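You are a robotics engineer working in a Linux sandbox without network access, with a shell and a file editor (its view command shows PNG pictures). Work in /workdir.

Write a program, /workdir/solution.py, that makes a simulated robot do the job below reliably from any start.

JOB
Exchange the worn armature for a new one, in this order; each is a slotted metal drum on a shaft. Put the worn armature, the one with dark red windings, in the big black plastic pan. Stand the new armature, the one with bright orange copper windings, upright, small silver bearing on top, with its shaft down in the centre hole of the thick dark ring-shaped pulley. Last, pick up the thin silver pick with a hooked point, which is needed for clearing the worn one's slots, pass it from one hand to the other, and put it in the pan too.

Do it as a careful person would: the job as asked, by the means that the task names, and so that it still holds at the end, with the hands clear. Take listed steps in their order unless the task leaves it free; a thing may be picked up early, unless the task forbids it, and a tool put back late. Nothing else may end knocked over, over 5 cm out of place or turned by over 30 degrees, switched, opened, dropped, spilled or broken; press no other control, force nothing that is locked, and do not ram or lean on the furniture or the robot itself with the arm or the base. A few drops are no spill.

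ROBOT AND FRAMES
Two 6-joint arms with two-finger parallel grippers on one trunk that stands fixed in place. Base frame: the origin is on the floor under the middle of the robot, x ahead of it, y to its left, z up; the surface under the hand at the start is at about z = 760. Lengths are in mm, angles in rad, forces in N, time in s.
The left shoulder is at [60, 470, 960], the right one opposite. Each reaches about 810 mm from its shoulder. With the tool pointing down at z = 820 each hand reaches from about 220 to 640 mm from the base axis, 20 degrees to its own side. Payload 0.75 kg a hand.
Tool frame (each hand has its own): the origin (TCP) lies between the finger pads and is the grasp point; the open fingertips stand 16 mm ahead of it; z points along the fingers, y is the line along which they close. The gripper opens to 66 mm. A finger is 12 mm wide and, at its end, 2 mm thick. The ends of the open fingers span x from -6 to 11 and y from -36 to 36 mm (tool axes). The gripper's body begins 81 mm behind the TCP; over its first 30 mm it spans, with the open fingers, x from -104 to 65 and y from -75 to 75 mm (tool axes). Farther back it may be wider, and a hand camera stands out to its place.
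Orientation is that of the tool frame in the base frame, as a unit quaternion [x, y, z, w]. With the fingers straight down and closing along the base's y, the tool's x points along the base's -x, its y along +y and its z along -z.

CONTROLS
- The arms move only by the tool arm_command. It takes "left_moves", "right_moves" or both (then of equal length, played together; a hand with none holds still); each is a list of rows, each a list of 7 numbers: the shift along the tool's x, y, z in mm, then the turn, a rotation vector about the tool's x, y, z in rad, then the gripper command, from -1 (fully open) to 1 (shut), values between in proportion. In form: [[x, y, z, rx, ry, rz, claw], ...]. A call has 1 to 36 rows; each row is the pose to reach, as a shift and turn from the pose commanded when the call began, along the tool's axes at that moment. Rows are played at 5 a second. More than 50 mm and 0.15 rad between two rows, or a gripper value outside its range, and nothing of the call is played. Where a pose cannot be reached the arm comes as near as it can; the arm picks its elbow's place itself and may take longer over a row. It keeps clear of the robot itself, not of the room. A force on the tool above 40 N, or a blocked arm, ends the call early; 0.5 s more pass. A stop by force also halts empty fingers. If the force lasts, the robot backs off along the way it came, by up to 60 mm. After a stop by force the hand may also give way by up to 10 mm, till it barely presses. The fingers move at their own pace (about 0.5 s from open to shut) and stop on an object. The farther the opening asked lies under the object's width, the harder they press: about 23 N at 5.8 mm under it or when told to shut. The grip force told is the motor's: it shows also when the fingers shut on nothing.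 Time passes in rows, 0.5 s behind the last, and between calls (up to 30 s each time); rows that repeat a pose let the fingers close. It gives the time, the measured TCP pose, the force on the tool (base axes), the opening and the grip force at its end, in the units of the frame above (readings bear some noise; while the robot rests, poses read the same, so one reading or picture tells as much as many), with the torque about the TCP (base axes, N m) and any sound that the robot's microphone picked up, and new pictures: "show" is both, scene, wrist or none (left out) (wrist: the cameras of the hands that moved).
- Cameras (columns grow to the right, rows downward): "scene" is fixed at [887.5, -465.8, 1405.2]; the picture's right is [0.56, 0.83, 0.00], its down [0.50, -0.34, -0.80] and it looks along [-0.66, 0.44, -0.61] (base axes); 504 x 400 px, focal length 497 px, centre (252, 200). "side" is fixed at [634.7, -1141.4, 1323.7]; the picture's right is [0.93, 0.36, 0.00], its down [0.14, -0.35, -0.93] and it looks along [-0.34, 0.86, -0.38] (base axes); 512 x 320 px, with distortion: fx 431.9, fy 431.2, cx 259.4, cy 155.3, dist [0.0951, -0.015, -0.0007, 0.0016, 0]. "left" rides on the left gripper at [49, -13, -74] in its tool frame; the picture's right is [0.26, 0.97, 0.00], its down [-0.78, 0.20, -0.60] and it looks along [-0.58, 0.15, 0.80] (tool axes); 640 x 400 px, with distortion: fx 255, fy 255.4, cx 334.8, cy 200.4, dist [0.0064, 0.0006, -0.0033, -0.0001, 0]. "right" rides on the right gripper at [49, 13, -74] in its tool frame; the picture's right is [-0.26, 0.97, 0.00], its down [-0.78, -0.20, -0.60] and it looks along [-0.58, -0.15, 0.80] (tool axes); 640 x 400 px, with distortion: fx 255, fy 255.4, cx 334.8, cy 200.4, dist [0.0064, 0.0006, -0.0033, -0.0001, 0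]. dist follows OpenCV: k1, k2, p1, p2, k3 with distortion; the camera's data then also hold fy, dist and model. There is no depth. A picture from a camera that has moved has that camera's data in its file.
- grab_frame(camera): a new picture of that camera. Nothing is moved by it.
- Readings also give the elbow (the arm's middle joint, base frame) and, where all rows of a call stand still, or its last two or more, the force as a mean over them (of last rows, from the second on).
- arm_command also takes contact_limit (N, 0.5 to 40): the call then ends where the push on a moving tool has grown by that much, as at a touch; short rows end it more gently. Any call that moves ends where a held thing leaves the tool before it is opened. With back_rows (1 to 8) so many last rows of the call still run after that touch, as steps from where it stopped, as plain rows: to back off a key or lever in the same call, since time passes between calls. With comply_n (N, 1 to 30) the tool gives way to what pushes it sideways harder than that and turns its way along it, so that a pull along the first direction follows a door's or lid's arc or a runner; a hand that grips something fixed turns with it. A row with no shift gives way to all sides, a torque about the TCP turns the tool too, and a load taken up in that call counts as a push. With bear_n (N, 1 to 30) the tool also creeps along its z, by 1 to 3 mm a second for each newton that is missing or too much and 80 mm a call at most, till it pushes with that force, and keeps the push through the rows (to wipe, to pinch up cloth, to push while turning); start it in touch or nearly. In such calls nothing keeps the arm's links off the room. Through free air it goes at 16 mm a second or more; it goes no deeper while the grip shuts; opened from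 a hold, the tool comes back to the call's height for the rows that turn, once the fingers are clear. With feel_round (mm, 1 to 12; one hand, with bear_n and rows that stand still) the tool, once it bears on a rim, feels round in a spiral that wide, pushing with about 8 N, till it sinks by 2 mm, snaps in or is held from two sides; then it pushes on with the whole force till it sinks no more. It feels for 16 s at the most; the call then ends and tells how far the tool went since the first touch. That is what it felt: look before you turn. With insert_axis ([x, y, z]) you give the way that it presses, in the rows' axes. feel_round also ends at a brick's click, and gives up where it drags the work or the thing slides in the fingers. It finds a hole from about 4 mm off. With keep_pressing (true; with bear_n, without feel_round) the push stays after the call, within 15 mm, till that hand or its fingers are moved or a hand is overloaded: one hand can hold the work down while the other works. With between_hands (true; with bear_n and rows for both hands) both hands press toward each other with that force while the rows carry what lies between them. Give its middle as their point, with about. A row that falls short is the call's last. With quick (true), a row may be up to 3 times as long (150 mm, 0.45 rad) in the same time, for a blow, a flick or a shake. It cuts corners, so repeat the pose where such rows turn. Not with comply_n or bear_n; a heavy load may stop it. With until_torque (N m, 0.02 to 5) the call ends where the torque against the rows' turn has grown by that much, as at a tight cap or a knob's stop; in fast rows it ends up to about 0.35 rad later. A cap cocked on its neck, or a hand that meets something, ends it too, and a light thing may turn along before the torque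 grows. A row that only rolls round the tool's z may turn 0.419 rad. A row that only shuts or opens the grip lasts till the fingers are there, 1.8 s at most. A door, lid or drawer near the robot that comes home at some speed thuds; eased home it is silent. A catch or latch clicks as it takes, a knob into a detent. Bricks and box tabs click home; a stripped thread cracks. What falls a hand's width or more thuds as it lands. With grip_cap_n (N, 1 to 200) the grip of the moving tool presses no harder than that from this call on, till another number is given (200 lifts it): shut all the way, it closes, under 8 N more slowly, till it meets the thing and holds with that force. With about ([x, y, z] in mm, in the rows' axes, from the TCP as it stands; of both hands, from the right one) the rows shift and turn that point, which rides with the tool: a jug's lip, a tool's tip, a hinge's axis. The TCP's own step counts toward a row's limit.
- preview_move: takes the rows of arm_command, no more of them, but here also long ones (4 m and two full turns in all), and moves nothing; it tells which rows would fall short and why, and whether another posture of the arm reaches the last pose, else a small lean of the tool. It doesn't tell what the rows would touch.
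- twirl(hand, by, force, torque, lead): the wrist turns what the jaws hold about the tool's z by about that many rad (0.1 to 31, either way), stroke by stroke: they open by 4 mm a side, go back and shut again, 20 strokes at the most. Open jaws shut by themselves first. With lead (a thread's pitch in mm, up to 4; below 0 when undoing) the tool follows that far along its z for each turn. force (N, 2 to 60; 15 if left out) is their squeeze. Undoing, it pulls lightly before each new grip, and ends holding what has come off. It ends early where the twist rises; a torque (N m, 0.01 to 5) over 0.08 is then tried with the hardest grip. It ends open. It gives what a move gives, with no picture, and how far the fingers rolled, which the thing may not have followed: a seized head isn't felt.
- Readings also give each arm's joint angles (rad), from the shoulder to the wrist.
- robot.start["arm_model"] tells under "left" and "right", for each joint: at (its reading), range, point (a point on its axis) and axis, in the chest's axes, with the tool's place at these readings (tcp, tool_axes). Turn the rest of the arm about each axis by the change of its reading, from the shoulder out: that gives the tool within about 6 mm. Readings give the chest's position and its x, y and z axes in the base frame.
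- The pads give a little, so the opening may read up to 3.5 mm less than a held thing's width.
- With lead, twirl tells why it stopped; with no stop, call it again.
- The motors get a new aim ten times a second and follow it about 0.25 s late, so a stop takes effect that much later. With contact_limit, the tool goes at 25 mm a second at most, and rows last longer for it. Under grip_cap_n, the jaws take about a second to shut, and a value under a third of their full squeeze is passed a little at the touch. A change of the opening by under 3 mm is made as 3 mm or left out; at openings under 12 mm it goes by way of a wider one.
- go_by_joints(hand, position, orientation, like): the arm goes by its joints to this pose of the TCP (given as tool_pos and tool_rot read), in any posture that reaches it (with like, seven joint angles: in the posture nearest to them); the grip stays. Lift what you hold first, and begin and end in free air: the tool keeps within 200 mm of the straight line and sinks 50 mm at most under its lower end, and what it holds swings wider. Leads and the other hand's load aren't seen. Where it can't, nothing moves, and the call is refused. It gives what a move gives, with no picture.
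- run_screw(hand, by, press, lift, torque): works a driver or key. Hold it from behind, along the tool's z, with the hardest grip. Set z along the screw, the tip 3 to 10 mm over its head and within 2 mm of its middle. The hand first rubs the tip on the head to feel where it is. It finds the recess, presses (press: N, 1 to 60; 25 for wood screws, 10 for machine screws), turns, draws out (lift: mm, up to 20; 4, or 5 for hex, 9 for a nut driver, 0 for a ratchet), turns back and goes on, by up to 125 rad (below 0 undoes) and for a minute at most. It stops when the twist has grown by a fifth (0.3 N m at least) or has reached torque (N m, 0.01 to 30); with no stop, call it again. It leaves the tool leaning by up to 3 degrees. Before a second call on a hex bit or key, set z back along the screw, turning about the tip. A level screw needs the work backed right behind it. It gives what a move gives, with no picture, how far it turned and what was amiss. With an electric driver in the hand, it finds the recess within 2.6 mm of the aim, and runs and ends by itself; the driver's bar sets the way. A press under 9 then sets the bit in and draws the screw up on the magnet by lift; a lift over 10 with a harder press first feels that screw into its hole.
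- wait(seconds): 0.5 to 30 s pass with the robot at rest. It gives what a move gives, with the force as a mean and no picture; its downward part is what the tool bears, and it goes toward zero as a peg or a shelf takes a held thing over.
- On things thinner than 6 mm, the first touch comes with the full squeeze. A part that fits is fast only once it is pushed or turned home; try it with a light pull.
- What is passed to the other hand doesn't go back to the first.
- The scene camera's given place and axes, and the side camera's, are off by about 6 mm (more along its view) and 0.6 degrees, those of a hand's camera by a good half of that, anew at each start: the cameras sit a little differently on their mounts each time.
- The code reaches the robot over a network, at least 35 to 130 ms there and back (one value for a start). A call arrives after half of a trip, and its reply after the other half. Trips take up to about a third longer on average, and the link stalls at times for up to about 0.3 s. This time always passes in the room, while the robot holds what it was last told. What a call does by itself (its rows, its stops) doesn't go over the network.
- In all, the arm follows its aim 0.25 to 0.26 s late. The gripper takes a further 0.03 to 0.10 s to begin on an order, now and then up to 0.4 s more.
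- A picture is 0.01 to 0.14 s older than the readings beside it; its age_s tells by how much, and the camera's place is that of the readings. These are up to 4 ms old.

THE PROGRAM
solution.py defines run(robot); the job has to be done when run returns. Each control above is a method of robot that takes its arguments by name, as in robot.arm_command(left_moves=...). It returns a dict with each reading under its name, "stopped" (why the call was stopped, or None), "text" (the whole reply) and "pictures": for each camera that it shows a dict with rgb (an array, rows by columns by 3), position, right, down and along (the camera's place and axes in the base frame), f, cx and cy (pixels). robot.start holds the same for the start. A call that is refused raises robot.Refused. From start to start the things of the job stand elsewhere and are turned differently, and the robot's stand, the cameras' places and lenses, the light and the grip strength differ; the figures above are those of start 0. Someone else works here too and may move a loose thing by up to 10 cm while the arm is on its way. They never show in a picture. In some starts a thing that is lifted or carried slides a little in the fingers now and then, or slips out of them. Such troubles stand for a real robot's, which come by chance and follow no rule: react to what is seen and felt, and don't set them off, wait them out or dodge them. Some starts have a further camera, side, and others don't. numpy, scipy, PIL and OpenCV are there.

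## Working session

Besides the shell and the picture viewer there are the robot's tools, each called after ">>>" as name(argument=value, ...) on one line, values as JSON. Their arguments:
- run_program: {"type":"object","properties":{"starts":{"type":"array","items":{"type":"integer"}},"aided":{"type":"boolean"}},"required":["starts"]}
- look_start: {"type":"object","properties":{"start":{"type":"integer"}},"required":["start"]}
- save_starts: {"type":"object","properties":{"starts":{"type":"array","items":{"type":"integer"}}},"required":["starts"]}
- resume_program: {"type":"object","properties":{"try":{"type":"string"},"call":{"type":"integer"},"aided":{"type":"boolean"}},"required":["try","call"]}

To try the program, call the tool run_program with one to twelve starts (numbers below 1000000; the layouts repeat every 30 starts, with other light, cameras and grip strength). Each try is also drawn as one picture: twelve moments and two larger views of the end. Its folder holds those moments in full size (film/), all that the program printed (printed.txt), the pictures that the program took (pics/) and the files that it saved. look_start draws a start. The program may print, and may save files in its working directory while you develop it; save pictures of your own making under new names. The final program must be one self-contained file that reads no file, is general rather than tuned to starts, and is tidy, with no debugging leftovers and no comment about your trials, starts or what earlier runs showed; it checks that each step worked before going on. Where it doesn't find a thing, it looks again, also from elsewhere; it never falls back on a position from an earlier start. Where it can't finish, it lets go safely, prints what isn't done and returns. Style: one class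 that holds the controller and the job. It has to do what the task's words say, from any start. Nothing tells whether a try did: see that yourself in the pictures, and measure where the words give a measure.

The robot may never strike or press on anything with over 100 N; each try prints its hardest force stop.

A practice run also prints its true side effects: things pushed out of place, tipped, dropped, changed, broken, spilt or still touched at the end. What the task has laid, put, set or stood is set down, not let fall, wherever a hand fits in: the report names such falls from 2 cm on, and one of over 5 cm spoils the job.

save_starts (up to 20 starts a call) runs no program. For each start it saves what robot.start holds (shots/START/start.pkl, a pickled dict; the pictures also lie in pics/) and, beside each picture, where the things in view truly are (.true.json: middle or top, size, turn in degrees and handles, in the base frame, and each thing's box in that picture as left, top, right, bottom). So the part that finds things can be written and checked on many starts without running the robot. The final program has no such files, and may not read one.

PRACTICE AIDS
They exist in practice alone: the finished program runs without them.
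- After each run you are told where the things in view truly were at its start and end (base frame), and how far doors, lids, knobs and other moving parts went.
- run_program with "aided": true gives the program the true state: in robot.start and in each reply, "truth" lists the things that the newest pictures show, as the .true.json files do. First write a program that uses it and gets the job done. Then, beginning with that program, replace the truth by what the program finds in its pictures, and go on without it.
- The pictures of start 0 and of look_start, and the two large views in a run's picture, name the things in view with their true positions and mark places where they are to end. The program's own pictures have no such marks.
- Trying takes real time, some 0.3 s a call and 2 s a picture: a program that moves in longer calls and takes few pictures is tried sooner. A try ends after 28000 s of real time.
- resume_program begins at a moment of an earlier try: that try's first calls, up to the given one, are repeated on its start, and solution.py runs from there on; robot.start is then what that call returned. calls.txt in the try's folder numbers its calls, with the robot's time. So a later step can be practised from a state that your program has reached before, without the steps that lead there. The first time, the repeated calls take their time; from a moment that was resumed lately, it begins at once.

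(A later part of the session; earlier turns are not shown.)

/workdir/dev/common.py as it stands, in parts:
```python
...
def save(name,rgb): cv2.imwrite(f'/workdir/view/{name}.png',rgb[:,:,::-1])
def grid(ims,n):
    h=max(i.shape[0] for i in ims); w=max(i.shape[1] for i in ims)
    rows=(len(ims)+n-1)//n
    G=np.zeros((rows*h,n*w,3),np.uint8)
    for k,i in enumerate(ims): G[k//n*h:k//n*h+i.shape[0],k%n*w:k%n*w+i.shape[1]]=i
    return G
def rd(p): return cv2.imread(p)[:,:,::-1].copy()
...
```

>>> run_program(starts=[14,15,16,17,18,19], aided=true)

```text
start 14: the program ran to its end; ended at 360 s after 202 calls; force stops 0; side effects: none; picture: runs/011_start14/film.png
truly, at the start (base frame, mm): armature middle [320.0, -9.0, 815.0], turned 175.0 degrees; drain pan middle [340.0, -237.0, 789.0], turned -100.0 degrees; new armature middle [317.0, 284.0, 815.0], turned 37.0 degrees; pulley bore top [420.0, 100.0, 763.0], turned -90.0 degrees; hook pick middle [253.0, 73.0, 764.0], turned -85.0 degrees; armature bearing middle [320.0, -9.0, 859.0], turned to -0.0 degrees (shut 0.0, open 360.0); scorched slot wedge middle [352.0, -22.0, 829.0], turned 175.0 degrees; slot wedge middle [307.0, -41.0, 814.0], turned 175.0 degrees; slot wedge middle [298.0, -35.0, 814.0], turned 175.0 degrees; scorched slot wedge middle [349.0, 9.0, 829.0], turned 175.0 degrees; slot wedge middle [323.0, 25.0, 814.0], turned 175.0 degrees; new armature bearing middle [317.0, 284.0, 859.0], turned to 0.0 degrees (shut 0.0, open 360.0); pulley middle [420.0, 100.0, 778.0], turned -90.0 degrees; pulley bearing middle [420.0, 100.0, 781.0], turned to -0.0 degrees (shut 0.0, open 360.0); compressor shaft middle [576.0, 254.0, 878.0], turned to -0.0 degrees (shut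 0.0, open 360.0); extension bar middle [614.0, -6.0, 770.0], turned -164.0 degrees
truly, at the end (base frame, mm): armature middle [348.0, -206.0, 800.0], turned 70.0 degrees; drain pan middle [340.0, -237.0, 789.0], turned -100.0 degrees; new armature middle [423.0, 102.0, 818.0], turned -62.0 degrees; pulley bore top [420.0, 100.0, 763.0], turned -90.0 degrees; hook pick middle [253.0, 73.0, 764.0], turned -85.0 degrees; scorched slot wedge middle [342.0, -239.0, 816.0], turned 70.0 degrees; slot wedge middle [342.0, -225.0, 828.0], turned 70.0 degrees; slot wedge middle [359.0, -233.0, 819.0], turned 70.0 degrees; slot wedge middle [334.0, -218.0, 829.0], turned 70.0 degrees; scorched slot wedge middle [319.0, -219.0, 819.0], turned 70.0 degrees; armature bearing middle [323.0, -232.0, 775.0], turned to 2.4 degrees (shut 0.0, open 360.0); slot wedge middle [325.0, -181.0, 799.0], turned 70.0 degrees; compressor shaft middle [576.0, 254.0, 878.0], turned to -0.0 degrees (shut 0.0, open 360.0); slot wedge middle [331.0, -178.0, 791.0], turned 70.0 degrees; compressor middle [580.0, 261.0, 820.0], turned -90.0 degrees; new armature bearing middle [423.0, 102.0, 862.0], turned to 0.1 degrees (shut 0.0, open 360.0)
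truly, parts that move: armature bearing turns from 0 (shut) to 360 (open) degrees: -0 at the start, -1.3 to 2.4 on the way, 2.4 at the end; new armature bearing turns from 0 (shut) to 360 (open) degrees: 0 at the start, -0.1 to 0.6 on the way, 0.1 at the end; pulley bearing turns from 0 (shut) to 360 (open) degrees: -0 at the start, -0 to -0 on the way, -0 at the end; compressor shaft turns from 0 (shut) to 360 (open) degrees: -0 at the start, -0 to -0 on the way, -0 at the end
worn ok
new ok

start 15: the program ran to its end; ended at 286 s after 133 calls; force stops 0; side effects: none; picture: runs/011_start15/film.png
truly, at the start (base frame, mm): armature middle [346.0, -116.0, 815.0], turned -27.0 degrees; drain pan middle [322.0, -325.0, 789.0], turned 46.0 degrees; new armature middle [390.0, 263.0, 815.0], turned 169.0 degrees; pulley bore top [420.0, 0.0, 763.0], turned -90.0 degrees; hook pick middle [273.0, 85.0, 764.0], turned -80.0 degrees; armature bearing middle [346.0, -116.0, 859.0], turned to -0.0 degrees (shut 0.0, open 360.0); scorched slot wedge middle [312.0, -122.0, 829.0], turned -27.0 degrees; scorched slot wedge middle [322.0, -92.0, 829.0], turned -27.0 degrees; new armature bearing middle [390.0, 263.0, 859.0], turned to -0.0 degrees (shut 0.0, open 360.0); slot wedge middle [330.0, -85.0, 814.0], turned -27.0 degrees; pulley middle [420.0, 0.0, 778.0], turned -90.0 degrees; pulley bearing middle [420.0, 0.0, 781.0], turned to -0.0 degrees (shut 0.0, open 360.0); compressor shaft middle [576.0, 154.0, 878.0], turned to -0.0 degrees (shut 0.0, open 360.0); socket wrench middle [534.0, 50.0, 768.0], turned 4.0 degrees; compressor middle [580.0, 161.0, 820.0], turned -90.0 degrees; cold chisel middle [629.0, 83.0, 770.0], turned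 1.0 degrees
truly, at the end (base frame, mm): armature middle [345.0, -307.0, 800.0], turned 56.0 degrees; drain pan middle [322.0, -325.0, 789.0], turned 46.0 degrees; new armature middle [420.0, 3.0, 818.0], turned 127.0 degrees; hook pick middle [273.0, 85.0, 764.0], turned -80.0 degrees; scorched slot wedge middle [341.0, -338.0, 821.0], turned 56.0 degrees; slot wedge middle [334.0, -323.0, 829.0], turned 56.0 degrees; slot wedge middle [355.0, -328.0, 826.0], turned 56.0 degrees; slot wedge middle [325.0, -318.0, 826.0], turned 56.0 degrees; scorched slot wedge middle [314.0, -324.0, 813.0], turned 56.0 degrees; armature bearing middle [334.0, -342.0, 775.0], turned to 25.1 degrees (shut 0.0, open 360.0); slot wedge middle [314.0, -293.0, 796.0], turned 56.0 degrees; slot wedge middle [319.0, -289.0, 788.0], turned 56.0 degrees; compressor shaft middle [576.0, 154.0, 878.0], turned to -0.0 degrees (shut 0.0, open 360.0); screwdriver middle [670.0, -251.0, 778.0], turned 17.0 degrees; compressor middle [580.0, 161.0, 820.0], turned -90.0 degrees
truly, parts that move: armature bearing turns from 0 (shut) to 360 (open) degrees: -0 at the start, -0 to 25.1 on the way, 25.1 at the end; new armature bearing turns from 0 (shut) to 360 (open) degrees: -0 at the start, -6.7 to -0 on the way, -2.6 at the end; pulley bearing turns from 0 (shut) to 360 (open) degrees: -0 at the start, -0 to -0 on the way, 0 at the end; compressor shaft turns from 0 (shut) to 360 (open) degrees: -0 at the start, -0 to -0 on the way, -0 at the end
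worn ok
new ok

start 16: the program ran to its end; ended at 245 s after 115 calls; force stops 0; side effects: none; picture: runs/011_start16/film.png
truly, at the start (base frame, mm): armature middle [473.0, -97.0, 815.0], turned -83.0 degrees; drain pan middle [414.0, -271.0, 789.0], turned 1.0 degrees; new armature middle [408.0, 276.0, 815.0], turned -86.0 degrees; pulley bore top [470.0, 50.0, 763.0], turned -90.0 degrees; hook pick middle [388.0, 37.0, 764.0], turned -100.0 degrees; new armature bearing middle [408.0, 276.0, 859.0], turned to -0.0 degrees (shut 0.0, open 360.0); armature bearing middle [473.0, -97.0, 859.0], turned to -0.0 degrees (shut 0.0, open 360.0); pulley middle [470.0, 50.0, 778.0], turned -90.0 degrees; scorched slot wedge middle [450.0, -72.0, 829.0], turned -83.0 degrees; pulley bearing middle [470.0, 50.0, 781.0], turned to -0.0 degrees (shut 0.0, open 360.0); slot wedge middle [443.0, -80.0, 814.0], turned -83.0 degrees; compressor shaft middle [626.0, 204.0, 878.0], turned to -0.0 degrees (shut 0.0, open 360.0); socket wrench middle [584.0, 100.0, 768.0], turned 4.0 degrees; compressor middle [630.0, 211.0, 820.0], turned -90.0 degrees; cold chisel middle [679.0, 134.0, 770.0], turned 1.0 degrees
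truly, at the end (base frame, mm): armature middle [443.0, -275.0, 800.0], turned -97.0 degrees; drain pan middle [414.0, -271.0, 789.0], turned 1.0 degrees; new armature middle [466.0, 54.0, 818.0], turned -96.0 degrees; hook pick middle [388.0, 37.0, 764.0], turned -100.0 degrees; slot wedge middle [426.0, -263.0, 828.0], turned -97.0 degrees; slot wedge middle [430.0, -253.0, 824.0], turned -97.0 degrees; slot wedge middle [435.0, -246.0, 818.0], turned -97.0 degrees; armature bearing middle [406.0, -271.0, 775.0], turned to -13.5 degrees (shut 0.0, open 360.0); scorched slot wedge middle [429.0, -241.0, 801.0], turned -97.0 degrees; compressor shaft middle [626.0, 204.0, 878.0], turned to -0.0 degrees (shut 0.0, open 360.0)
truly, parts that move: new armature bearing turns from 0 (shut) to 360 (open) degrees: -0 at the start, -0.1 to -0 on the way, -0.1 at the end; armature bearing turns from 0 (shut) to 360 (open) degrees: -0 at the start, -13.5 to -0 on the way, -13.5 at the end; pulley bearing turns from 0 (shut) to 360 (open) degrees: -0 at the start, -0 to -0 on the way, 0 at the end; compressor shaft turns from 0 (shut) to 360 (open) degrees: -0 at the start, -0 to -0 on the way, -0 at the end; long nose pliers handle turns from 0 (shut) to 32 (open) degrees: 0 at the start, 0 to 0 on the way, 0 at the end
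worn ok
new ok

start 17: the program ran to its end; ended at 506 s after 261 calls; force stops 14, the hardest at 40 N; side effects: none; picture: runs/011_start17/film.png
truly, at the start (base frame, mm): armature middle [423.0, -33.0, 815.0], turned -174.0 degrees; drain pan middle [360.0, -277.0, 789.0], turned 143.0 degrees; new armature middle [271.0, 190.0, 815.0], turned -12.0 degrees; pulley bore top [420.0, 100.0, 763.0], turned -90.0 degrees; hook pick middle [317.0, 5.0, 764.0], turned -62.0 degrees; new armature bearing middle [271.0, 190.0, 859.0], turned to -0.0 degrees (shut 0.0, open 360.0); armature bearing middle [423.0, -33.0, 859.0], turned to -0.0 degrees (shut 0.0, open 360.0); slot wedge middle [393.0, -16.0, 814.0], turned -174.0 degrees; pulley middle [420.0, 100.0, 778.0], turned -90.0 degrees; slot wedge middle [400.0, -8.0, 814.0], turned -174.0 degrees; pulley bearing middle [420.0, 100.0, 781.0], turned to -0.0 degrees (shut 0.0, open 360.0); compressor shaft middle [576.0, 254.0, 878.0], turned to -0.0 degrees (shut 0.0, open 360.0); socket wrench middle [534.0, 150.0, 768.0], turned 4.0 degrees; compressor middle [580.0, 261.0, 820.0], turned -90.0 degrees; cold chisel middle [629.0, 184.0, 770.0], turned 1.0 degrees; screwdriver middle [670.0, -151.0, 778.0], turned 17.0 degrees
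truly, at the end (base frame, mm): armature middle [346.0, -247.0, 800.0], turned 44.0 degrees; drain pan middle [360.0, -277.0, 789.0], turned 143.0 degrees; new armature middle [216.0, 151.0, 798.0], turned -45.0 degrees; pulley bore top [418.0, 101.0, 763.0], turned -91.0 degrees; hook pick middle [317.0, 5.0, 764.0], turned -62.0 degrees; scorched slot wedge middle [338.0, -279.0, 818.0], turned 44.0 degrees; slot wedge middle [345.0, -266.0, 829.0], turned 44.0 degrees; slot wedge middle [325.0, -266.0, 821.0], turned 44.0 degrees; slot wedge middle [356.0, -264.0, 829.0], turned 44.0 degrees; slot wedge middle [318.0, -263.0, 814.0], turned 44.0 degrees; scorched slot wedge middle [316.0, -270.0, 797.0], turned 44.0 degrees; armature bearing middle [355.0, -283.0, 775.0], turned to 4.9 degrees (shut 0.0, open 360.0); compressor shaft middle [576.0, 254.0, 878.0], turned to -0.0 degrees (shut 0.0, open 360.0); compressor middle [580.0, 261.0, 820.0], turned -90.0 degrees; new armature bearing middle [185.0, 119.0, 798.0], turned to 1.3 degrees (shut 0.0, open 360.0); pulley middle [418.0, 101.0, 778.0], turned -91.0 degrees
truly, parts that move: new armature bearing turns from 0 (shut) to 360 (open) degrees: -0 at the start, -0 to 1.3 on the way, 1.3 at the end; armature bearing turns from 0 (shut) to 360 (open) degrees: -0 at the start, -4.6 to 17.4 on the way, 4.9 at the end; pulley bearing turns from 0 (shut) to 360 (open) degrees: -0 at the start, -0 to -0 on the way, -0 at the end; compressor shaft turns from 0 (shut) to 360 (open) degrees: -0 at the start, -0 to -0 on the way, -0 at the end; puller tip slides from -50 (shut) to 20 (open) mm: -0 at the start, -0 to -0 on the way, -0 at the end; long nose pliers handle turns from 0 (shut) to 32 (open) degrees: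 0 at the start, 0 to 0 on the way, 0 at the end
solution.py:276: RuntimeWarning: invalid value encountered in scalar divide
  results.append((score, score / wanted.sum(), R, p + np.array([x - pad, y - pad, 0]) * scale @ aimed.R))
worn ok
new it did not work in eight attempts

start 18: the program ran to its end; ended at 503 s after 259 calls; force stops 0; side effects: none; picture: runs/011_start18/film.png
truly, at the start (base frame, mm): armature middle [355.0, -118.0, 815.0], turned -46.0 degrees; drain pan middle [351.0, -369.0, 789.0], turned -59.0 degrees; new armature middle [344.0, 191.0, 815.0], turned -70.0 degrees; pulley bore top [420.0, 0.0, 763.0], turned -90.0 degrees; hook pick middle [302.0, 59.0, 764.0], turned 134.0 degrees; new armature bearing middle [344.0, 191.0, 859.0], turned to -0.0 degrees (shut 0.0, open 360.0); armature bearing middle [355.0, -118.0, 859.0], turned to -0.0 degrees (shut 0.0, open 360.0); scorched slot wedge middle [321.0, -112.0, 829.0], turned -46.0 degrees; scorched slot wedge middle [340.0, -87.0, 829.0], turned -46.0 degrees; slot wedge middle [325.0, -102.0, 814.0], turned -46.0 degrees; pulley middle [420.0, 0.0, 778.0], turned -90.0 degrees; slot wedge middle [331.0, -93.0, 814.0], turned -46.0 degrees; pulley bearing middle [420.0, 0.0, 781.0], turned to -0.0 degrees (shut 0.0, open 360.0); slot wedge middle [350.0, -84.0, 814.0], turned -46.0 degrees; slot wedge middle [361.0, -84.0, 814.0], turned -46.0 degrees; compressor shaft middle [576.0, 154.0, 878.0], turned to -0.0 degrees (shut 0.0, open 360.0)
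truly, at the end (base frame, mm): armature middle [212.0, -57.0, 798.0], turned -179.0 degrees; drain pan middle [351.0, -369.0, 789.0], turned -59.0 degrees; new armature middle [418.0, 7.0, 818.0], turned -78.0 degrees; hook pick middle [302.0, 59.0, 764.0], turned 134.0 degrees; compressor shaft middle [576.0, 154.0, 878.0], turned to -0.0 degrees (shut 0.0, open 360.0); screwdriver middle [670.0, -251.0, 778.0], turned 17.0 degrees; compressor middle [580.0, 161.0, 820.0], turned -90.0 degrees; long nose pliers middle [695.0, -291.0, 770.0], turned 14.0 degrees
truly, parts that move: new armature bearing turns from 0 (shut) to 360 (open) degrees: -0 at the start, -0.2 to 12 on the way, 2.9 at the end; armature bearing turns from 0 (shut) to 360 (open) degrees: -0 at the start, -41.4 to -0 on the way, -41.3 at the end; pulley bearing turns from 0 (shut) to 360 (open) degrees: -0 at the start, -0 to -0 on the way, 0 at the end; compressor shaft turns from 0 (shut) to 360 (open) degrees: -0 at the start, -0 to -0 on the way, -0 at the end
worn it did not work in eight attempts
new ok

start 19: the program ran to its end; ended at 459 s after 230 calls; force stops 1, the hardest at 40 N; side effects: none; picture: runs/011_start19/film.png
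truly, at the start (base frame, mm): armature middle [399.0, -72.0, 815.0], turned 4.0 degrees; drain pan middle [395.0, -332.0, 789.0], turned 2.0 degrees; new armature middle [393.0, 308.0, 815.0], turned -45.0 degrees; pulley bore top [470.0, 50.0, 763.0], turned -90.0 degrees; hook pick middle [321.0, -38.0, 764.0], turned -72.0 degrees; armature bearing middle [399.0, -72.0, 859.0], turned to -0.0 degrees (shut 0.0, open 360.0); scorched slot wedge middle [372.0, -94.0, 829.0], turned 4.0 degrees; slot wedge middle [391.0, -106.0, 814.0], turned 4.0 degrees; slot wedge middle [381.0, -101.0, 814.0], turned 4.0 degrees; scorched slot wedge middle [366.0, -64.0, 829.0], turned 4.0 degrees; slot wedge middle [370.0, -54.0, 814.0], turned 4.0 degrees; slot wedge middle [377.0, -46.0, 814.0], turned 4.0 degrees; slot wedge middle [386.0, -40.0, 814.0], turned 4.0 degrees; new armature bearing middle [393.0, 308.0, 859.0], turned to 0.0 degrees (shut 0.0, open 360.0); pulley middle [470.0, 50.0, 778.0], turned -90.0 degrees; pulley bearing middle [470.0, 50.0, 781.0], turned to -0.0 degrees (shut 0.0, open 360.0)
truly, at the end (base frame, mm): armature middle [391.0, -393.0, 801.0], turned -11.0 degrees; drain pan middle [413.0, -395.0, 789.0], turned 2.0 degrees; new armature middle [465.0, 59.0, 818.0], turned -148.0 degrees; hook pick middle [321.0, -38.0, 764.0], turned -72.0 degrees; armature bearing middle [360.0, -410.0, 827.0], turned to 20.9 degrees (shut 0.0, open 360.0); scorched slot wedge middle [356.0, -384.0, 790.0], turned -11.0 degrees; compressor shaft middle [626.0, 204.0, 878.0], turned to -0.0 degrees (shut 0.0, open 360.0); new armature bearing middle [465.0, 59.0, 862.0], turned to -9.7 degrees (shut 0.0, open 360.0); compressor middle [630.0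, 211.0, 820.0], turned -90.0 degrees
truly, parts that move: armature bearing turns from 0 (shut) to 360 (open) degrees: -0 at the start, -0 to 21.2 on the way, 20.9 at the end; new armature bearing turns from 0 (shut) to 360 (open) degrees: 0 at the start, -10.2 to 0.5 on the way, -9.7 at the end; pulley bearing turns from 0 (shut) to 360 (open) degrees: -0 at the start, -0 to -0 on the way, 0 at the end; compressor shaft turns from 0 (shut) to 360 (open) degrees: -0 at the start, -0 to -0 on the way, -0 at the end; long nose pliers handle turns from 0 (shut) to 32 (open) degrees: 0 at the start, 0 to 0 on the way, 0 at the end; puller tip slides from -50 (shut) to 20 (open) mm: -0 at the start, -0 to -0 on the way, -0 at the end
solution.py:276: RuntimeWarning: invalid value encountered in scalar divide
  results.append((score, score / wanted.sum(), R, p + np.array([x - pad, y - pad, 0]) * scale @ aimed.R))
worn ok
new ok
```

```bash
cd /workdir/dev; cat > dig2.py <<'E'
import sys,glob,re
for run in sorted(glob.glob('/workdir/runs/'+sys.argv[1]+'*'),key=lambda r:(r.split('/')[-1][:3],int(r.split('start')[1]))):
    try: L=open(run+'/trace.txt').read().split('\n')
    except FileNotFoundError: continue
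    print('==',run.split('/')[-1]); prev=''; on=False; lastspot=''
    for l in L:
        on|='TOPPLE' in l or len(sys.argv)>2
        l=re.sub(r'\s+',' ',l.split(' off [')[0]); l=re.sub(r' yaw \S+$','',l); l=re.sub(r'(\d)\.\d?([ \]])',r'\1\2',l).replace('(-) ','-')
        if 'spot#' in l and 'True' in l: lastspot=l
        if '>> take_arm' in l and on: print('  ',lastspot[:170])
        if on and any(k in l for k in ('STOP','False','Error','NOTE','HELD','TOPPLE','put_aside','>> lower','>> lay')) or on and 'grip' in l and ' 0 0]' in l: print('  ',l[:150].replace('stopped in row','').replace('the force on the tool passed its limit',''))
E
python dig2.py 011_start14; python dig2.py 011_start15;python dig2.py 011_start16
```

```text
== 011_start14
   [15 t30] TOPPLE worn 192.38
   [27 t50] spot#8 r worn False [312 -0 815 ] tilt 0 az 0 -----true [227 -23 794] tilt 132
   [30 t55] spot#9 r worn True [218 -15 793] tilt 130 az -170 -(s0.67 w0.98) true [227 -23 794] tilt 132
   [41 t70] grip r [19 13 9 0 0] F [ -7 -14 1] gap 9.40 21.10 
   [45 t76] HELD#13 True neck [ 3 -0 10] pitch 18 roll -0 c [206 -19 845] tilt 163 s0.16>0.53 true [215 -25 845] tilt 165
   [48 t83] HELD#14 True neck [ 3 -1 10] pitch 18 roll -0 c [ 320 -221 904] tilt 165 s0.56>0.56 true [ 325 -228 903] tilt 166
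   [49 t85] >> lay_armature right
   [62 t111] spot#18 l new False [325 283 815] tilt 0 az 0 -true [317 284 815] tilt 0
   [68 t121] TOPPLE new 25.13
   [75 t131] spot#23 l new True [314 203 796] tilt 125 az -97 -(s0.60 w0.88) true [312 200 797] tilt 53
   [83 t144] grip l [19 13 9 0 0] F [-7 5 2] gap 26.50 21.10 
   [86 t148] << take_armature False
   [88 t153] spot#27 l new True [307 203 797] tilt 122 az -88 (s0.54 w0.91) true [304 200 797] tilt 53
   [96 t164] grip l [19 13 9 0 0] F [-9 8 1] gap 26.10 20.80 
   [99 t169] << take_armature False
   [101 t173] spot#31 l new True [306 203 798 ] tilt 123 az -92 (s0.53 w0.89) true [304 201 797] tilt 53
   [109 t185] grip l [19 13 9 0 0] F [-6 7 0] gap 26.50 21.40 
   [112 t190] << take_armature False
   [114 t194] spot#35 l new True [307 203 798] tilt 122 az -92 (s0.54 w0.91) true [304 200 797] tilt 53
   [126 t210] grip l [19 13 9 0 0] F [-7 8 2] gap 26.10 21.00 
   [129 t214] << take_armature False
   [131 t218] spot#39 l new True [306 203 798] tilt 122 az -93 (s0.54 w0.91) true [304 200 797] tilt 53
   [139 t230] grip l [19 13 9 0 0] F [-1 0 6] gap 26.10 20.60 
   [142 t235] << take_armature False
   [144 t239] spot#43 l new True [306 203 798] tilt 122 az -93 (s0.53 w0.90) true [304 200 797] tilt 53
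   [152 t252] grip l [19 13 9 0 0] F [-1 4 3] gap 26.10 20.20 
   [155 t256] << take_armature False
   [157 t260] spot#47 l new True [277 196 796] tilt 54 az 123 -(s0.62 w1.00) true [274 192 797] tilt 53
   [167 t272] grip l [36 30 26 0 0] F [ 6 -10 0] gap 26.10 20.60 
   [171 t278] HELD#51 True neck [ 1 0 10] pitch -35 roll 0 c [288 180 854] tilt 32 s0.39>0.60 true [285 176 853] tilt 33
   [173 t286] HELD#52 True neck [ 1 -0 10] pitch -35 roll -0 c [303 187 866] tilt 58 s0.68>0.68 true [300 183 864] tilt 59
   [176 t300] HELD#53 True neck [ 2 -0 9] pitch -35 roll 0 c [278 167 870] tilt 67 s0.52>0.52 true [277 163 869] tilt 67
   [180 t318] HELD#54 True neck [ 3 -0 10] pitch -33 roll -0 c [305 195 872] tilt 73 s0.62>0.62 true [303 191 870] tilt 73
   [184 t332] HELD#55 True neck [ 3 -0 10] pitch -32 roll -0 c [422 108 871 ] tilt 4 s0.58>0.58 true [420 104 869] tilt 4
   [185 t333] >> lower_into_pulley left
   [187 t334] HELD#56 True neck [ 3 -0 10] pitch -32 roll -0 c [422 108 865] tilt 6 s0.59>0.59 true [420 105 863] tilt 5
== 011_start15
   [14 t32] TOPPLE worn 296.08
   [25 t50] spot#8 r worn True [ 428 -213 796] tilt 122 az -53 -(s0.61 w0.88) -true [ 417 -212 796] tilt 124
   [35 t67] grip r [19 13 9 0 0] F [ 4 3 -2] gap 9.40 31.50 
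   [39 t72] HELD#12 True neck [ 3 -0 14] pitch 5 roll -0 c [ 429 -216 844] tilt 173 s0.12>0.56 true [ 421 -215 844] tilt 173
   [42 t80] HELD#13 True neck [ 3 0 14] pitch 6 roll 0 c [ 342 -336 903 ] tilt 165 s0.61>0.61 true [ 334 -335 902] tilt 165
   [43 t81] >> lay_armature right
   [48 t92] grip r [12 44 44] F [0 0 0] gap 44.20 0.00 
   [56 t109] spot#17 l new False [372 249 816] tilt 0 az 0 -true [390 263 815] tilt 0
   [62 t120] TOPPLE new 329.35
   [69 t130] spot#22 l new True [475 220 795] tilt 117 az -30 -(s0.59 w0.86) true [471 215 798] tilt 118
   [78 t143] grip l [19 13 9 0 0] F [11 -6 0] gap 9.20 32.20 
   [82 t149] HELD#26 True neck [ 5 0 14] pitch -10 roll 0 c [478 216 844] tilt 170 s0.14>0.66 true [476 213 843] tilt 174
   [82 t149] >> put_aside left
   [83 t155] >> lay_armature left
   [91 t171] spot#27 l new True [364 241 797] tilt 89 az -74 (s0.70 w1.00) true [361 238 798] tilt 90
   [100 t185] grip l [36 30 26 0 0] F [ 9 -11 0] gap 26.40 31.60 
   [104 t191] HELD#31 True neck [ 3 0 13 ] pitch -9 roll 0 c [358 248 845] tilt 16 s0.15>0.52 true [357 246 845] tilt 16
   [107 t203] HELD#32 True neck [ 4 -0 12] pitch -7 roll -0 c [360 218 855] tilt 48 s0.52>0.52 true [360 217 855] tilt 48
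   [111 t225] HELD#33 True neck [ 4 -0 13] pitch 3 roll -0 c [380 243 854] tilt 45 s0.28>0.54 true [378 243 852] tilt 45
   [116 t251] HELD#34 True neck [ 5 0 13] pitch 14 roll -0 c [358 217 852] tilt 43 s0.28>0.52 true [359 216 852] tilt 44
   [120 t264] HELD#35 True neck [ 5 0 14 ] pitch 15 roll -0 c [422 7 870] tilt 4 s0.52>0.52 true [418 5 870] tilt 5
   [121 t266] >> lower_into_pulley left
   [123 t267] HELD#36 True neck [ 5 0 13] pitch 15 roll -0 c [422 7 866] tilt 6 s0.52>0.52 true [419 5 865] tilt 6
== 011_start16
   [14 t32] TOPPLE worn 179.44
   [26 t51] spot#8 r worn False [482 -99 815 ] tilt 0 az 0 ---true [351 -91 796] tilt 125
   [29 t56] spot#9 r worn True [357 -91 796] tilt 123 az 172 (s0.59 w0.83) true [351 -91 796] tilt 125
   [37 t68] grip r [19 13 9 0 0] F [6 6 0] gap 9.50 19.90 
   [41 t74] HELD#13 True neck [ 3 -0 13] pitch 12 roll -0 c [345 -95 846] tilt 167 s0.12>0.48 true [339 -91 846] tilt 168
   [44 t82] HELD#14 True neck [ 3 0 12] pitch 13 roll 0 c [ 415 -271 904] tilt 163 s0.54>0.54 true [ 410 -266 905] tilt 166
   [45 t83] >> lay_armature right
   [58 t111] spot#18 l new False [405 271 814] tilt 0 az 0 -true [408 276 815] tilt 0
   [64 t121] TOPPLE new 39.23
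   [71 t132] spot#23 l new True [444 263 796] tilt 88 az 151 -(s0.57 w0.87) true [429 268 798] tilt 90
   [80 t145] grip l [36 30 26 0 0] F [0 0 7] gap 26.50 20.10 
   [84 t151] HELD#27 True neck [ 0 -0 12] pitch -4 roll 0 c [458 256 850] tilt 20 s0.32>0.55 true [442 263 851] tilt 20
   [87 t164] HELD#28 True neck [ 0 -0 12] pitch -3 roll -0 c [467 271 857] tilt 43 s0.57>0.57 true [450 276 855] tilt 42
   [91 t185] HELD#29 True neck [ 0 0 12] pitch 7 roll -0 c [450 240 857] tilt 42 s0.36>0.55 true [434 248 855] tilt 42
   [95 t210] HELD#30 True neck [ 0 -0 13 ] pitch 11 roll -0 c [466 268 858] tilt 46 s0.60>0.60 true [449 273 857] tilt 46
   [99 t220] HELD#31 True neck [ 0 -0 13] pitch 12 roll -0 c [479 48 871] tilt 5 s0.53>0.53 true [464 55 872] tilt 6
   [100 t222] >> lower_into_pulley left
   [102 t223] HELD#32 True neck [ 0 -0 13] pitch 12 roll -0 c [480 49 865] tilt 6 s0.53>0.53 true [465 56 866] tilt 7
```

```bash
cd /workdir/dev; python dig2.py 011_start17 | cut -c1-140; python dig2.py 011_start18 | cut -c1-140 | head -30;python dig2.py 011_start19| cut -c1-140; ls -la --time-style=full-iso ../runs/011_start*/trace.txt
```

```text
== 011_start17
   [14 t30] TOPPLE worn 35.30
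   [24 t49] spot#8 r worn True [509 17 791] tilt 126 az 36 -(s0.43 w0.68) -(s0.40 w0.63) --true [500 4 798] tilt 115
   [33 t64] grip r [19 13 9 0 0] F [12 15 -1] gap 9.50 33.50 
   [37 t70] HELD#12 True neck [11 -0 19] pitch 32 roll -0 c [496 11 839] tilt 176 s0.18>0.43 true [491 0 839] tilt 179
   [38 t74] move r [ 381 -284 965] err [115 296 -14] 40 F [-21 -25 -10] gap 9.20 STOP  9 (right hand): the force on the tool passed its lim
   [39 t75] move r [ 381 -284 965] err [114 295 -18] 40 F [-14 -16 -7] gap 9.20 STOP  5 (right hand): the force on the tool passed its limi
   [41 t75] HELD#13 True neck [11 -0 19] pitch 31 roll -0 c [492 6 880] tilt 174 s0.48>0.48 true [486 -5 880] tilt 176
   [42 t77] move r [ 382 -284 965] err [112 293 -10] 40 F [-12 -12 -5] gap 9.20 STOP  6 (right hand): the force on the tool passed its limi
   [43 t79] move r [ 382 -284 965] err [111 293 -15] 40 F [-12 -15 -7] gap 9.20 STOP  3 (right hand): the force on the tool passed its limi
   [43 t79] >> lay_armature right
   [44 t80] move r [ 382 -284 891] err [107 289 42] 40 F [-20 -22 -9] gap 9.20 STOP  3 (right hand): 
   [45 t81] move r [ 382 -284 876] err [108 290 57] 40 F [-6 -8 -4] gap 9.20 STOP  3 (right hand):  a
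   [46 t82] move r [ 437 -284 845] err [ 51 289 82] 40 F [-8 -8 -4] gap 9.20 STOP  3 (right hand):  a
   [53 t94] spot#15 r worn True [505 68 797] tilt 91 az -126 -(s0.54 w0.72) ---true [498 52 798] tilt 90
   [63 t110] spot#18 r worn False [500 65 799] tilt 91 az -126 -----true [496 54 798] tilt 90
   [64 t113] << take_armature False
   [68 t124] spot#20 r worn True [501 68 798] tilt 91 az -126 (s0.49 w0.65) (s0.48 w0.65) -true [496 54 798] tilt 90
   [75 t137] spot#23 r worn False [497 67 800] tilt 94 az -126 -----true [496 54 798] tilt 90
   [76 t140] << take_armature False
   [80 t150] spot#25 r worn True [501 68 798] tilt 91 az -126 (s0.48 w0.64) (s0.49 w0.63) ---true [496 54 798] tilt 90
   [90 t167] spot#28 r worn False [497 66 800] tilt 96 az -125 -----true [496 54 798] tilt 90
   [91 t170] << take_armature False
   [95 t180] spot#30 r worn True [501 68 799] tilt 91 az -126 (s0.49 w0.66) (s0.47 w0.65) -true [496 54 798] tilt 90
   [109 t204] grip r [36 30 26 0 0] F [-10 -15 3] gap 26.20 32.60 
   [113 t210] HELD#34 True neck [2 0 7] pitch -9 roll 0 c [512 85 865 ] tilt 45 s0.21>0.45 true [509 73 863] tilt 42
   [114 t215] move r [ 369 -249 938] err [120 314 -56] 63 F [-16 -22 -6] gap 26.00 STOP  4 (right hand): the force on the tool passed its l
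   [115 t217] move r [ 369 -249 938] err [119 313 -52] 63 F [5 8 0] gap 26.00 STOP  6 (right hand):  
   [117 t217] HELD#35 True neck [1 0 6] pitch -8 roll 0 c [507 79 856] tilt 41 s0.48>0.48 true [505 67 854] tilt 40
   [118 t219] move r [ 368 -249 938] err [117 309 -61] 61 F [ -9 -12 -3] gap 26.00 STOP  4 (right hand): the force on the tool passed its l
   [119 t220] move r [ 368 -249 938] err [117 309 -53 ] 61 F [ -8 -13 -3] gap 26.00 STOP  7 (right hand): the force on the tool passed its 
   [119 t220] >> lay_armature right
   [120 t222] move r [ 368 -249 864] err [114 306 15] 61 F [-17 -25 -5] gap 26.00 STOP  3 (right hand): the force on the tool passed its li
   [121 t223] move r [ 368 -249 849] err [114 306 30] 61 F [-19 -25 -4] gap 26.00 STOP  5 (right hand): the force on the tool passed its li
   [122 t224] move r [ 321 -249 824] err [160 304 49] 60 F [-17 -24 -5] gap 26.00 STOP  3 (right hand): the force on the tool passed its li
   [129 t238] spot#37 r worn False [503 81 859] tilt 73 az -128 -true [421 -10 796] tilt 125
   [132 t241] spot#38 r worn True [427 2 795] tilt 125 az -116 (s0.64 w0.79) (s0.64 w0.84) -true [421 -10 796] tilt 125
   [146 t257] grip r [19 13 9 0 0] F [2 2 6] gap 9.50 33.60 
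   [150 t263] HELD#42 True neck [ 2 -0 12] pitch 42 roll -0 c [419 -12 852] tilt 167 s0.23>0.53 true [414 -22 852] tilt 168
   [153 t272] HELD#43 True neck [ 2 -0 12] pitch 42 roll -0 c [ 354 -280 901] tilt 165 s0.59>0.59 true [ 345 -288 903] tilt 168
   [154 t274] >> lay_armature right
   [176 t316] TOPPLE new 205.37
   [184 t328] spot#52 l new False [278 198 815 ] tilt 0 az 0 -(s0.40 w0.58) ---true [220 156 799] tilt 79
   [188 t335] spot#53 l new True [227 163 792] tilt 78 az -142 -(s0.74 w0.84) true [220 156 799] tilt 79
   [191 t346] move l [189 129 848] err [-2 2 5] 1 F [ 0 -2 6] gap 43.60 STOP t: 346.1
   [193 t348] move l [199 137 815] err [-12 -5 37] 1 F [ 0 -2 5] gap 43.60 STOP t: 348.1
   [195 t350] move l [198 137 815] err [-12 -4 37] 1 F [0 0 4] gap 43.60 STOP t: 349.8
   [196 t352] grip l [36 30 26 0 0] F [1 0 3] gap 0.00 25.90 
   [199 t357] << take_armature False
   [201 t363] spot#57 l new True [228 162 796] tilt 79 az -141 (s0.51 w0.73) --true [220 156 799] tilt 79
   [204 t373] move l [189 128 848] err [-1 0 6] 0 F [ 0 -2 6] gap 44.40 STOP t: 372.6
   [205 t373] spot#59 l new False [228 160 801] tilt 81 az -141 (s0.41 w0.60) --true [220 155 799] tilt 80
   [206 t375] << take_armature False
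   [208 t381] spot#60 l new True [228 162 797] tilt 81 az -140 (s0.51 w0.72) (s0.52 w0.71) -true [219 155 799] tilt 80
   [211 t391] move l [187 126 842] err [-6 1 11] 1 F [ 0 -2 6] gap 44.40 STOP t: 391.2
   [213 t393] move l [198 134 812] err [-17 -6 41 ] 1 F [ 0 -1 5] gap 44.40 STOP t: 393.4
   [215 t396] move l [199 134 812] err [-17 -6 41 ] 1 F [-1 0 5] gap 44.40 STOP t: 395.6
   [216 t398] grip l [36 30 26 0 0] F [0 8 2] gap 0.00 22.80 
   [218 t401] grip l [ 3 50 50] F [0 0 0] gap 50.20 0.10 
   [219 t403] << take_armature False
   [221 t408] spot#64 l new True [228 162 795] tilt 80 az -139 (s0.55 w0.77) (s0.55 w0.75) ---true [219 155 799] tilt 81
   [224 t418] move l [188 126 845] err [-3 0 8 ] 0 F [ 0 -2 5] gap 44.00 STOP t: 418.1
   [225 t418] spot#66 l new False [228 160 800] tilt 83 az -139 (s0.41 w0.59) --true [219 155 799] tilt 82
   [226 t420] << take_armature False
   [228 t426] spot#67 l new True [228 161 796 ] tilt 81 az -139 (s0.56 w0.79) (s0.55 w0.76) -true [219 155 799] tilt 82
   [231 t436] move l [188 124 845] err [-4 -0 8] 0 F [ 0 -1 6] gap 44.00 STOP t: 436.1
   [232 t436] spot#69 l new False [228 159 801] tilt 83 az -138 (s0.42 w0.61) --true [219 154 799] tilt 82
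   [233 t439] << take_armature False
   [235 t445] spot#70 l new True [227 161 796] tilt 82 az -138 (s0.57 w0.80) true [218 154 799] tilt 83
   [238 t454] move l [187 122 844] err [-6 -0 9] 1 F [ 0 -1 6] gap 44.00 STOP t: 453.6
   [240 t455] move l [198 132 812] err [-16 -8 40] 1 F [ 0 -1 5] gap 44.00 STOP t: 455.2
   [242 t457] move l [198 132 812] err [-16 -8 40] 1 F [ 0 -1 5] gap 44.00 STOP t: 457.0
   [243 t459] grip l [36 30 26 0 0] F [-1 9 2] gap 0.00 25.00 
   [246 t464] << take_armature False
   [248 t470] spot#74 l new True [226 159 796] tilt 84 az -137 (s0.63 w0.87) true [218 153 798] tilt 86
   [251 t478] move l [186 117 841] err [-5 -0 12 ] 1 F [ 0 -2 6] gap 44.00 STOP t: 478.3
   [252 t478] spot#76 l new False [227 157 801] tilt 88 az -135 (s0.44 w0.61) --true [217 152 798] tilt 87
   [253 t480] << take_armature False
   [255 t486] spot#77 l new True [224 157 798] tilt 87 az -134 (s0.59 w0.80) true [216 151 798] tilt 90
   [258 t496] << take_armature False
== 011_start18
   [14 t31] TOPPLE worn 78.23
   [24 t49] spot#8 r worn False [ 351 -120 815 ] tilt 0 az 0 -true [212 -57 798] tilt 90
   [28 t53] spot#9 r worn True [206 -57 791] tilt 90 az 91 --(s0.63 w0.72) --true [212 -57 798] tilt 90
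   [33 t61] move r [209 -98 807] err [ 0 -3 19] 0 F [1 4 5] gap 43.70 STOP t: 61.4
   [35 t64] move r [ 209 -100 806] err [-0 -2 19] 3 F [0 1 5] gap 43.70 STOP t: 63.9
   [36 t66] grip r [19 13 9 0 0] F [0 4 3] gap 0.00 25.50 
   [39 t71] << take_armature False
   [43 t81] spot#14 r worn True [208 -57 798] tilt 90 az 92 (s0.58 w0.75) true [212 -57 798] tilt 90
   [50 t91] move r [209 -98 807] err [-1 -4 25] 0 F [0 2 5] gap 44.10 STOP t: 91.1
   [52 t93] move r [ 208 -100 806] err [-1 -3 25] 3 F [0 0 4] gap 44.10 STOP t: 93.4
   [53 t95] grip r [19 13 9 0 0] F [1 0 4] gap 0.00 24.20 
   [56 t100] << take_armature False
   [60 t110] spot#19 r worn True [208 -57 798] tilt 90 az 92 (s0.55 w0.72) true [212 -57 798] tilt 90
   [67 t120] move r [208 -98 807] err [-1 -5 24] 0 F [1 2 5] gap 44.10 STOP t: 120.2
   [69 t122] move r [208 -98 807] err [-1 -6 23] 0 F [0 1 5] gap 44.10 STOP t: 122.5
   [70 t124] grip r [19 13 9 0 0] F [-2 -3 2] gap 0.00 25.20 
   [73 t129] << take_armature False
   [77 t139] spot#24 r worn True [208 -57 798] tilt 89 az 92 (s0.67 w0.84) true [212 -57 798] tilt 90
   [84 t149] move r [208 -98 807] err [-1 -5 24] 1 F [0 3 6] gap 44.50 STOP t: 149.4
   [86 t152] move r [208 -99 806] err [-1 -5 24 ] 3 F [1 1 6] gap 44.50 STOP t: 151.8
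   [87 t154] grip r [19 13 9 0 0] F [2 4 4] gap 0.00 26.10 
   [90 t158] << take_armature False
   [94 t168] spot#29 r worn True [207 -57 798] tilt 89 az 92 (s0.60 w0.77) true [212 -57 798] tilt 90
   [101 t179] move r [208 -99 806] err [-0 -3 24] 1 F [0 4 5] gap 44.50 STOP t: 178.6
   [103 t181] move r [208 -99 806] err [-0 -4 24] 2 F [0 3 5] gap 44.50 STOP t: 180.8
   [104 t183] grip r [19 13 9 0 0] F [3 4 3] gap 0.00 25.60 
   [107 t188] << take_armature False
   [111 t198] spot#34 r worn True [206 -55 801] tilt 86 az 92 (s0.55 w0.73) true [212 -57 798] tilt 90
   [119 t211] move r [208 -99 806] err [ 0 -6 24] 1 F [1 3 6] gap 44.10 STOP t: 210.9
== 011_start19
   [14 t31] TOPPLE worn 34.07
   [23 t48] spot#8 r worn True [457 53 802] tilt 126 az -23 --(s0.56 w0.64) -(s0.41 w0.49) true [ 567 -184 798] tilt 90
   [25 t56] spot#9 r worn False [457 53 802] tilt 126 az -23 ---true [ 567 -184 798] tilt 90
   [26 t58] << take_armature False
   [30 t70] spot#11 r worn False [457 53 802] tilt 126 az -23 ---true [ 567 -184 798] tilt 90
   [33 t76] spot#12 r worn True [ 565 -180 799] tilt 88 az 36 (s0.67 w0.79) true [ 567 -184 798] tilt 90
   [43 t90] grip r [19 13 9 0 0] F [-13 -7 2] gap 9.40 22.70 
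   [47 t97] HELD#16 True neck [-2 0 16] pitch -75 roll 0 c [ 600 -147 891] tilt 85 s0.25>0.45 true [ 578 -183 851] tilt 167
   [47 t97] >> put_aside right
   [52 t112] move r [ 558 -178 803] err [12 8 52] 5 F [-3 -1 1] gap 9.40 STOP  16 (right hand):  at 4
   [59 t124] spot#18 r worn False [ 613 -137 850] tilt 79 az 40 ---true [535 -91 797] tilt 53
   [62 t129] spot#19 r worn True [533 -85 795] tilt 54 az -81 (s0.60 w0.89) true [535 -91 797] tilt 53
   [71 t143] grip r [36 30 26 0 0] F [-2 -2 3] gap 26.10 23.30 
   [73 t147] move r [524 -86 890] err [ 3 -3 7 ] 1 F [-3 -2 -1] gap 0.00 STOP  9 (right hand): the held thing left the tool; the commanded 
   [74 t148] << take_armature False
   [78 t158] spot#24 r worn True [543 -94 796] tilt 54 az -82 -(s0.64 w0.92) -true [ 545 -100 797] tilt 53
   [90 t175] spot#27 r worn False [539 -95 797] tilt 55 az -78 -----true [ 544 -100 797] tilt 53
   [91 t178] << take_armature False
   [95 t189] spot#29 r worn True [541 -95 796] tilt 54 az -82 (s0.63 w0.92) true [ 544 -100 797] tilt 53
   [109 t212] grip r [36 30 26 0 0] F [-5 -5 3] gap 26.10 22.90 
   [113 t217] HELD#33 True neck [ 0 0 10 ] pitch -27 roll 0 c [538 -80 855] tilt 32 s0.29>0.60 true [544 -84 854] tilt 31
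   [115 t226] NOTE shifted pan s0.07 (s0.52 w0.92) -true [ 413 -395 789] tilt 0
   [120 t235] HELD#35 True neck [0 0 9] pitch -27 roll 0 c [ 411 -375 901] tilt 16 s0.58>0.58 true [ 415 -378 902] tilt 15
   [121 t237] >> lay_armature right
   [135 t263] spot#39 l new False [386 318 814] tilt 0 az 0 -true [393 308 815] tilt 0
   [141 t273] TOPPLE new 54.29
   [149 t284] spot#44 l new True [458 416 795] tilt 123 az 56 -(s0.67 w0.92) true [448 415 796] tilt 125
   [159 t300] grip l [19 13 9 0 0] F [10 -1 0] gap 9.40 22.90 
   [163 t306] HELD#48 True neck [ 4 -0 14] pitch -14 roll -0 c [464 417 841] tilt 167 s0.27>0.71 true [454 419 843] tilt 167
   [163 t306] >> put_aside left
   [164 t311] >> lay_armature left
   [174 t330] spot#49 l new True [359 364 795] tilt 90 az 44 (s0.65 w0.94) true [350 363 798] tilt 90
   [191 t351] grip l [36 30 26 0 0] F [10 0 -1] gap 26.50 23.10 
   [195 t356] HELD#53 True neck [ 5 -0 13] pitch 2 roll -0 c [349 354 845] tilt 23 s0.18>0.58 true [341 354 846] tilt 23
   [197 t367] HELD#54 True neck [ 5 -0 13] pitch 2 roll -0 c [376 374 849] tilt 39 s0.58>0.58 true [362 374 847] tilt 38
   [201 t390] HELD#55 True neck [ 5 -0 13] pitch 2 roll -0 c [366 346 848] tilt 46 s0.52>0.52 true [358 352 847] tilt 45
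   [206 t416] HELD#56 True neck [ 5 0 14 ] pitch 12 roll 0 c [379 379 844] tilt 45 s0.35>0.60 true [364 380 841] tilt 45
   [210 t429] HELD#57 True neck [ 7 0 16] pitch 16 roll 0 c [470 59 860 ] tilt 2 s0.39>0.51 true [465 61 858] tilt 2
   [211 t432] >> lower_into_pulley left
   [216 t436] HELD#58 True neck [ 7 0 16] pitch 16 roll 0 c [470 55 853] tilt 5 s0.51>0.51 true [465 58 852] tilt 5
-rw-r--r-- 1 agent agent 21277 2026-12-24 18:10:46.430331494 +0000 ../runs/011_start14/trace.txt
-rw-r--r-- 1 agent agent 13823 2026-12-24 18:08:25.875091499 +0000 ../runs/011_start15/trace.txt
-rw-r--r-- 1 agent agent 11879 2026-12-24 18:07:21.804059632 +0000 ../runs/011_start16/trace.txt
-rw-r--r-- 1 agent agent 35102 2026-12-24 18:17:34.834348720 +0000 ../runs/011_start17/trace.txt
-rw-r--r-- 1 agent agent 31698 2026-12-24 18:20:10.329553614 +0000 ../runs/011_start18/trace.txt
-rw-r--r-- 1 agent agent 24624 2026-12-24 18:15:55.930344549 +0000 ../runs/011_start19/trace.txt
```

```bash
cd /workdir/dev; python - <<'E'
from common import *
fs=['011_start14/shot023','011_start14/shot025','011_start14/shot026','011_start19/shot016','011_start19/shot008','011_start17/shot018','011_start18/shot009','011_start18/shot012','011_start17/shot053']
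save('a',grid([cv2.resize(rd('../runs/'+f+'.jpg'),None,fx=.8,fy=.8,interpolation=cv2.INTER_AREA) for f in fs],3))
E
grep -A3 -m2 "STOP t" ../runs/011_start18/trace.txt | cut -c1-400; sed -n 30,36p ../runs/011_start18/calls.txt; cat ../runs/011_start18/printed.txt | head
```

```text
[33 t61]  move r [209 -98 807] err [ 0.1 -3.5 19.6] 0.7 F [1 4 5] gap 43.70 STOP t: 61.4
left_tool_pos: [312.3, 559.6, 957.2]
left_tool_rot: [-0.247, 0.969, -0.009, 0.0]
left_ft_force: [-1.2, 0.7, -0.5]
--
[35 t64]  move r [ 209 -100  806] err [-0.1 -2.4 19.6] 3.1 F [0 1 5] gap 43.70 STOP t: 63.9
left_tool_pos: [312.3, 559.6, 957.2]
left_tool_rot: [-0.247, 0.969, -0.009, 0.0]
left_ft_force: [-1.6, -0.4, 0.2]
30 58.5 s grab_frame
31 60.3 s arm_command
32 60.4 s grab_frame
33 61.4 s arm_command
34 61.5 s grab_frame
35 63.9 s arm_command
36 65.8 s arm_command
worn it did not work in eight attempts
new ok
```

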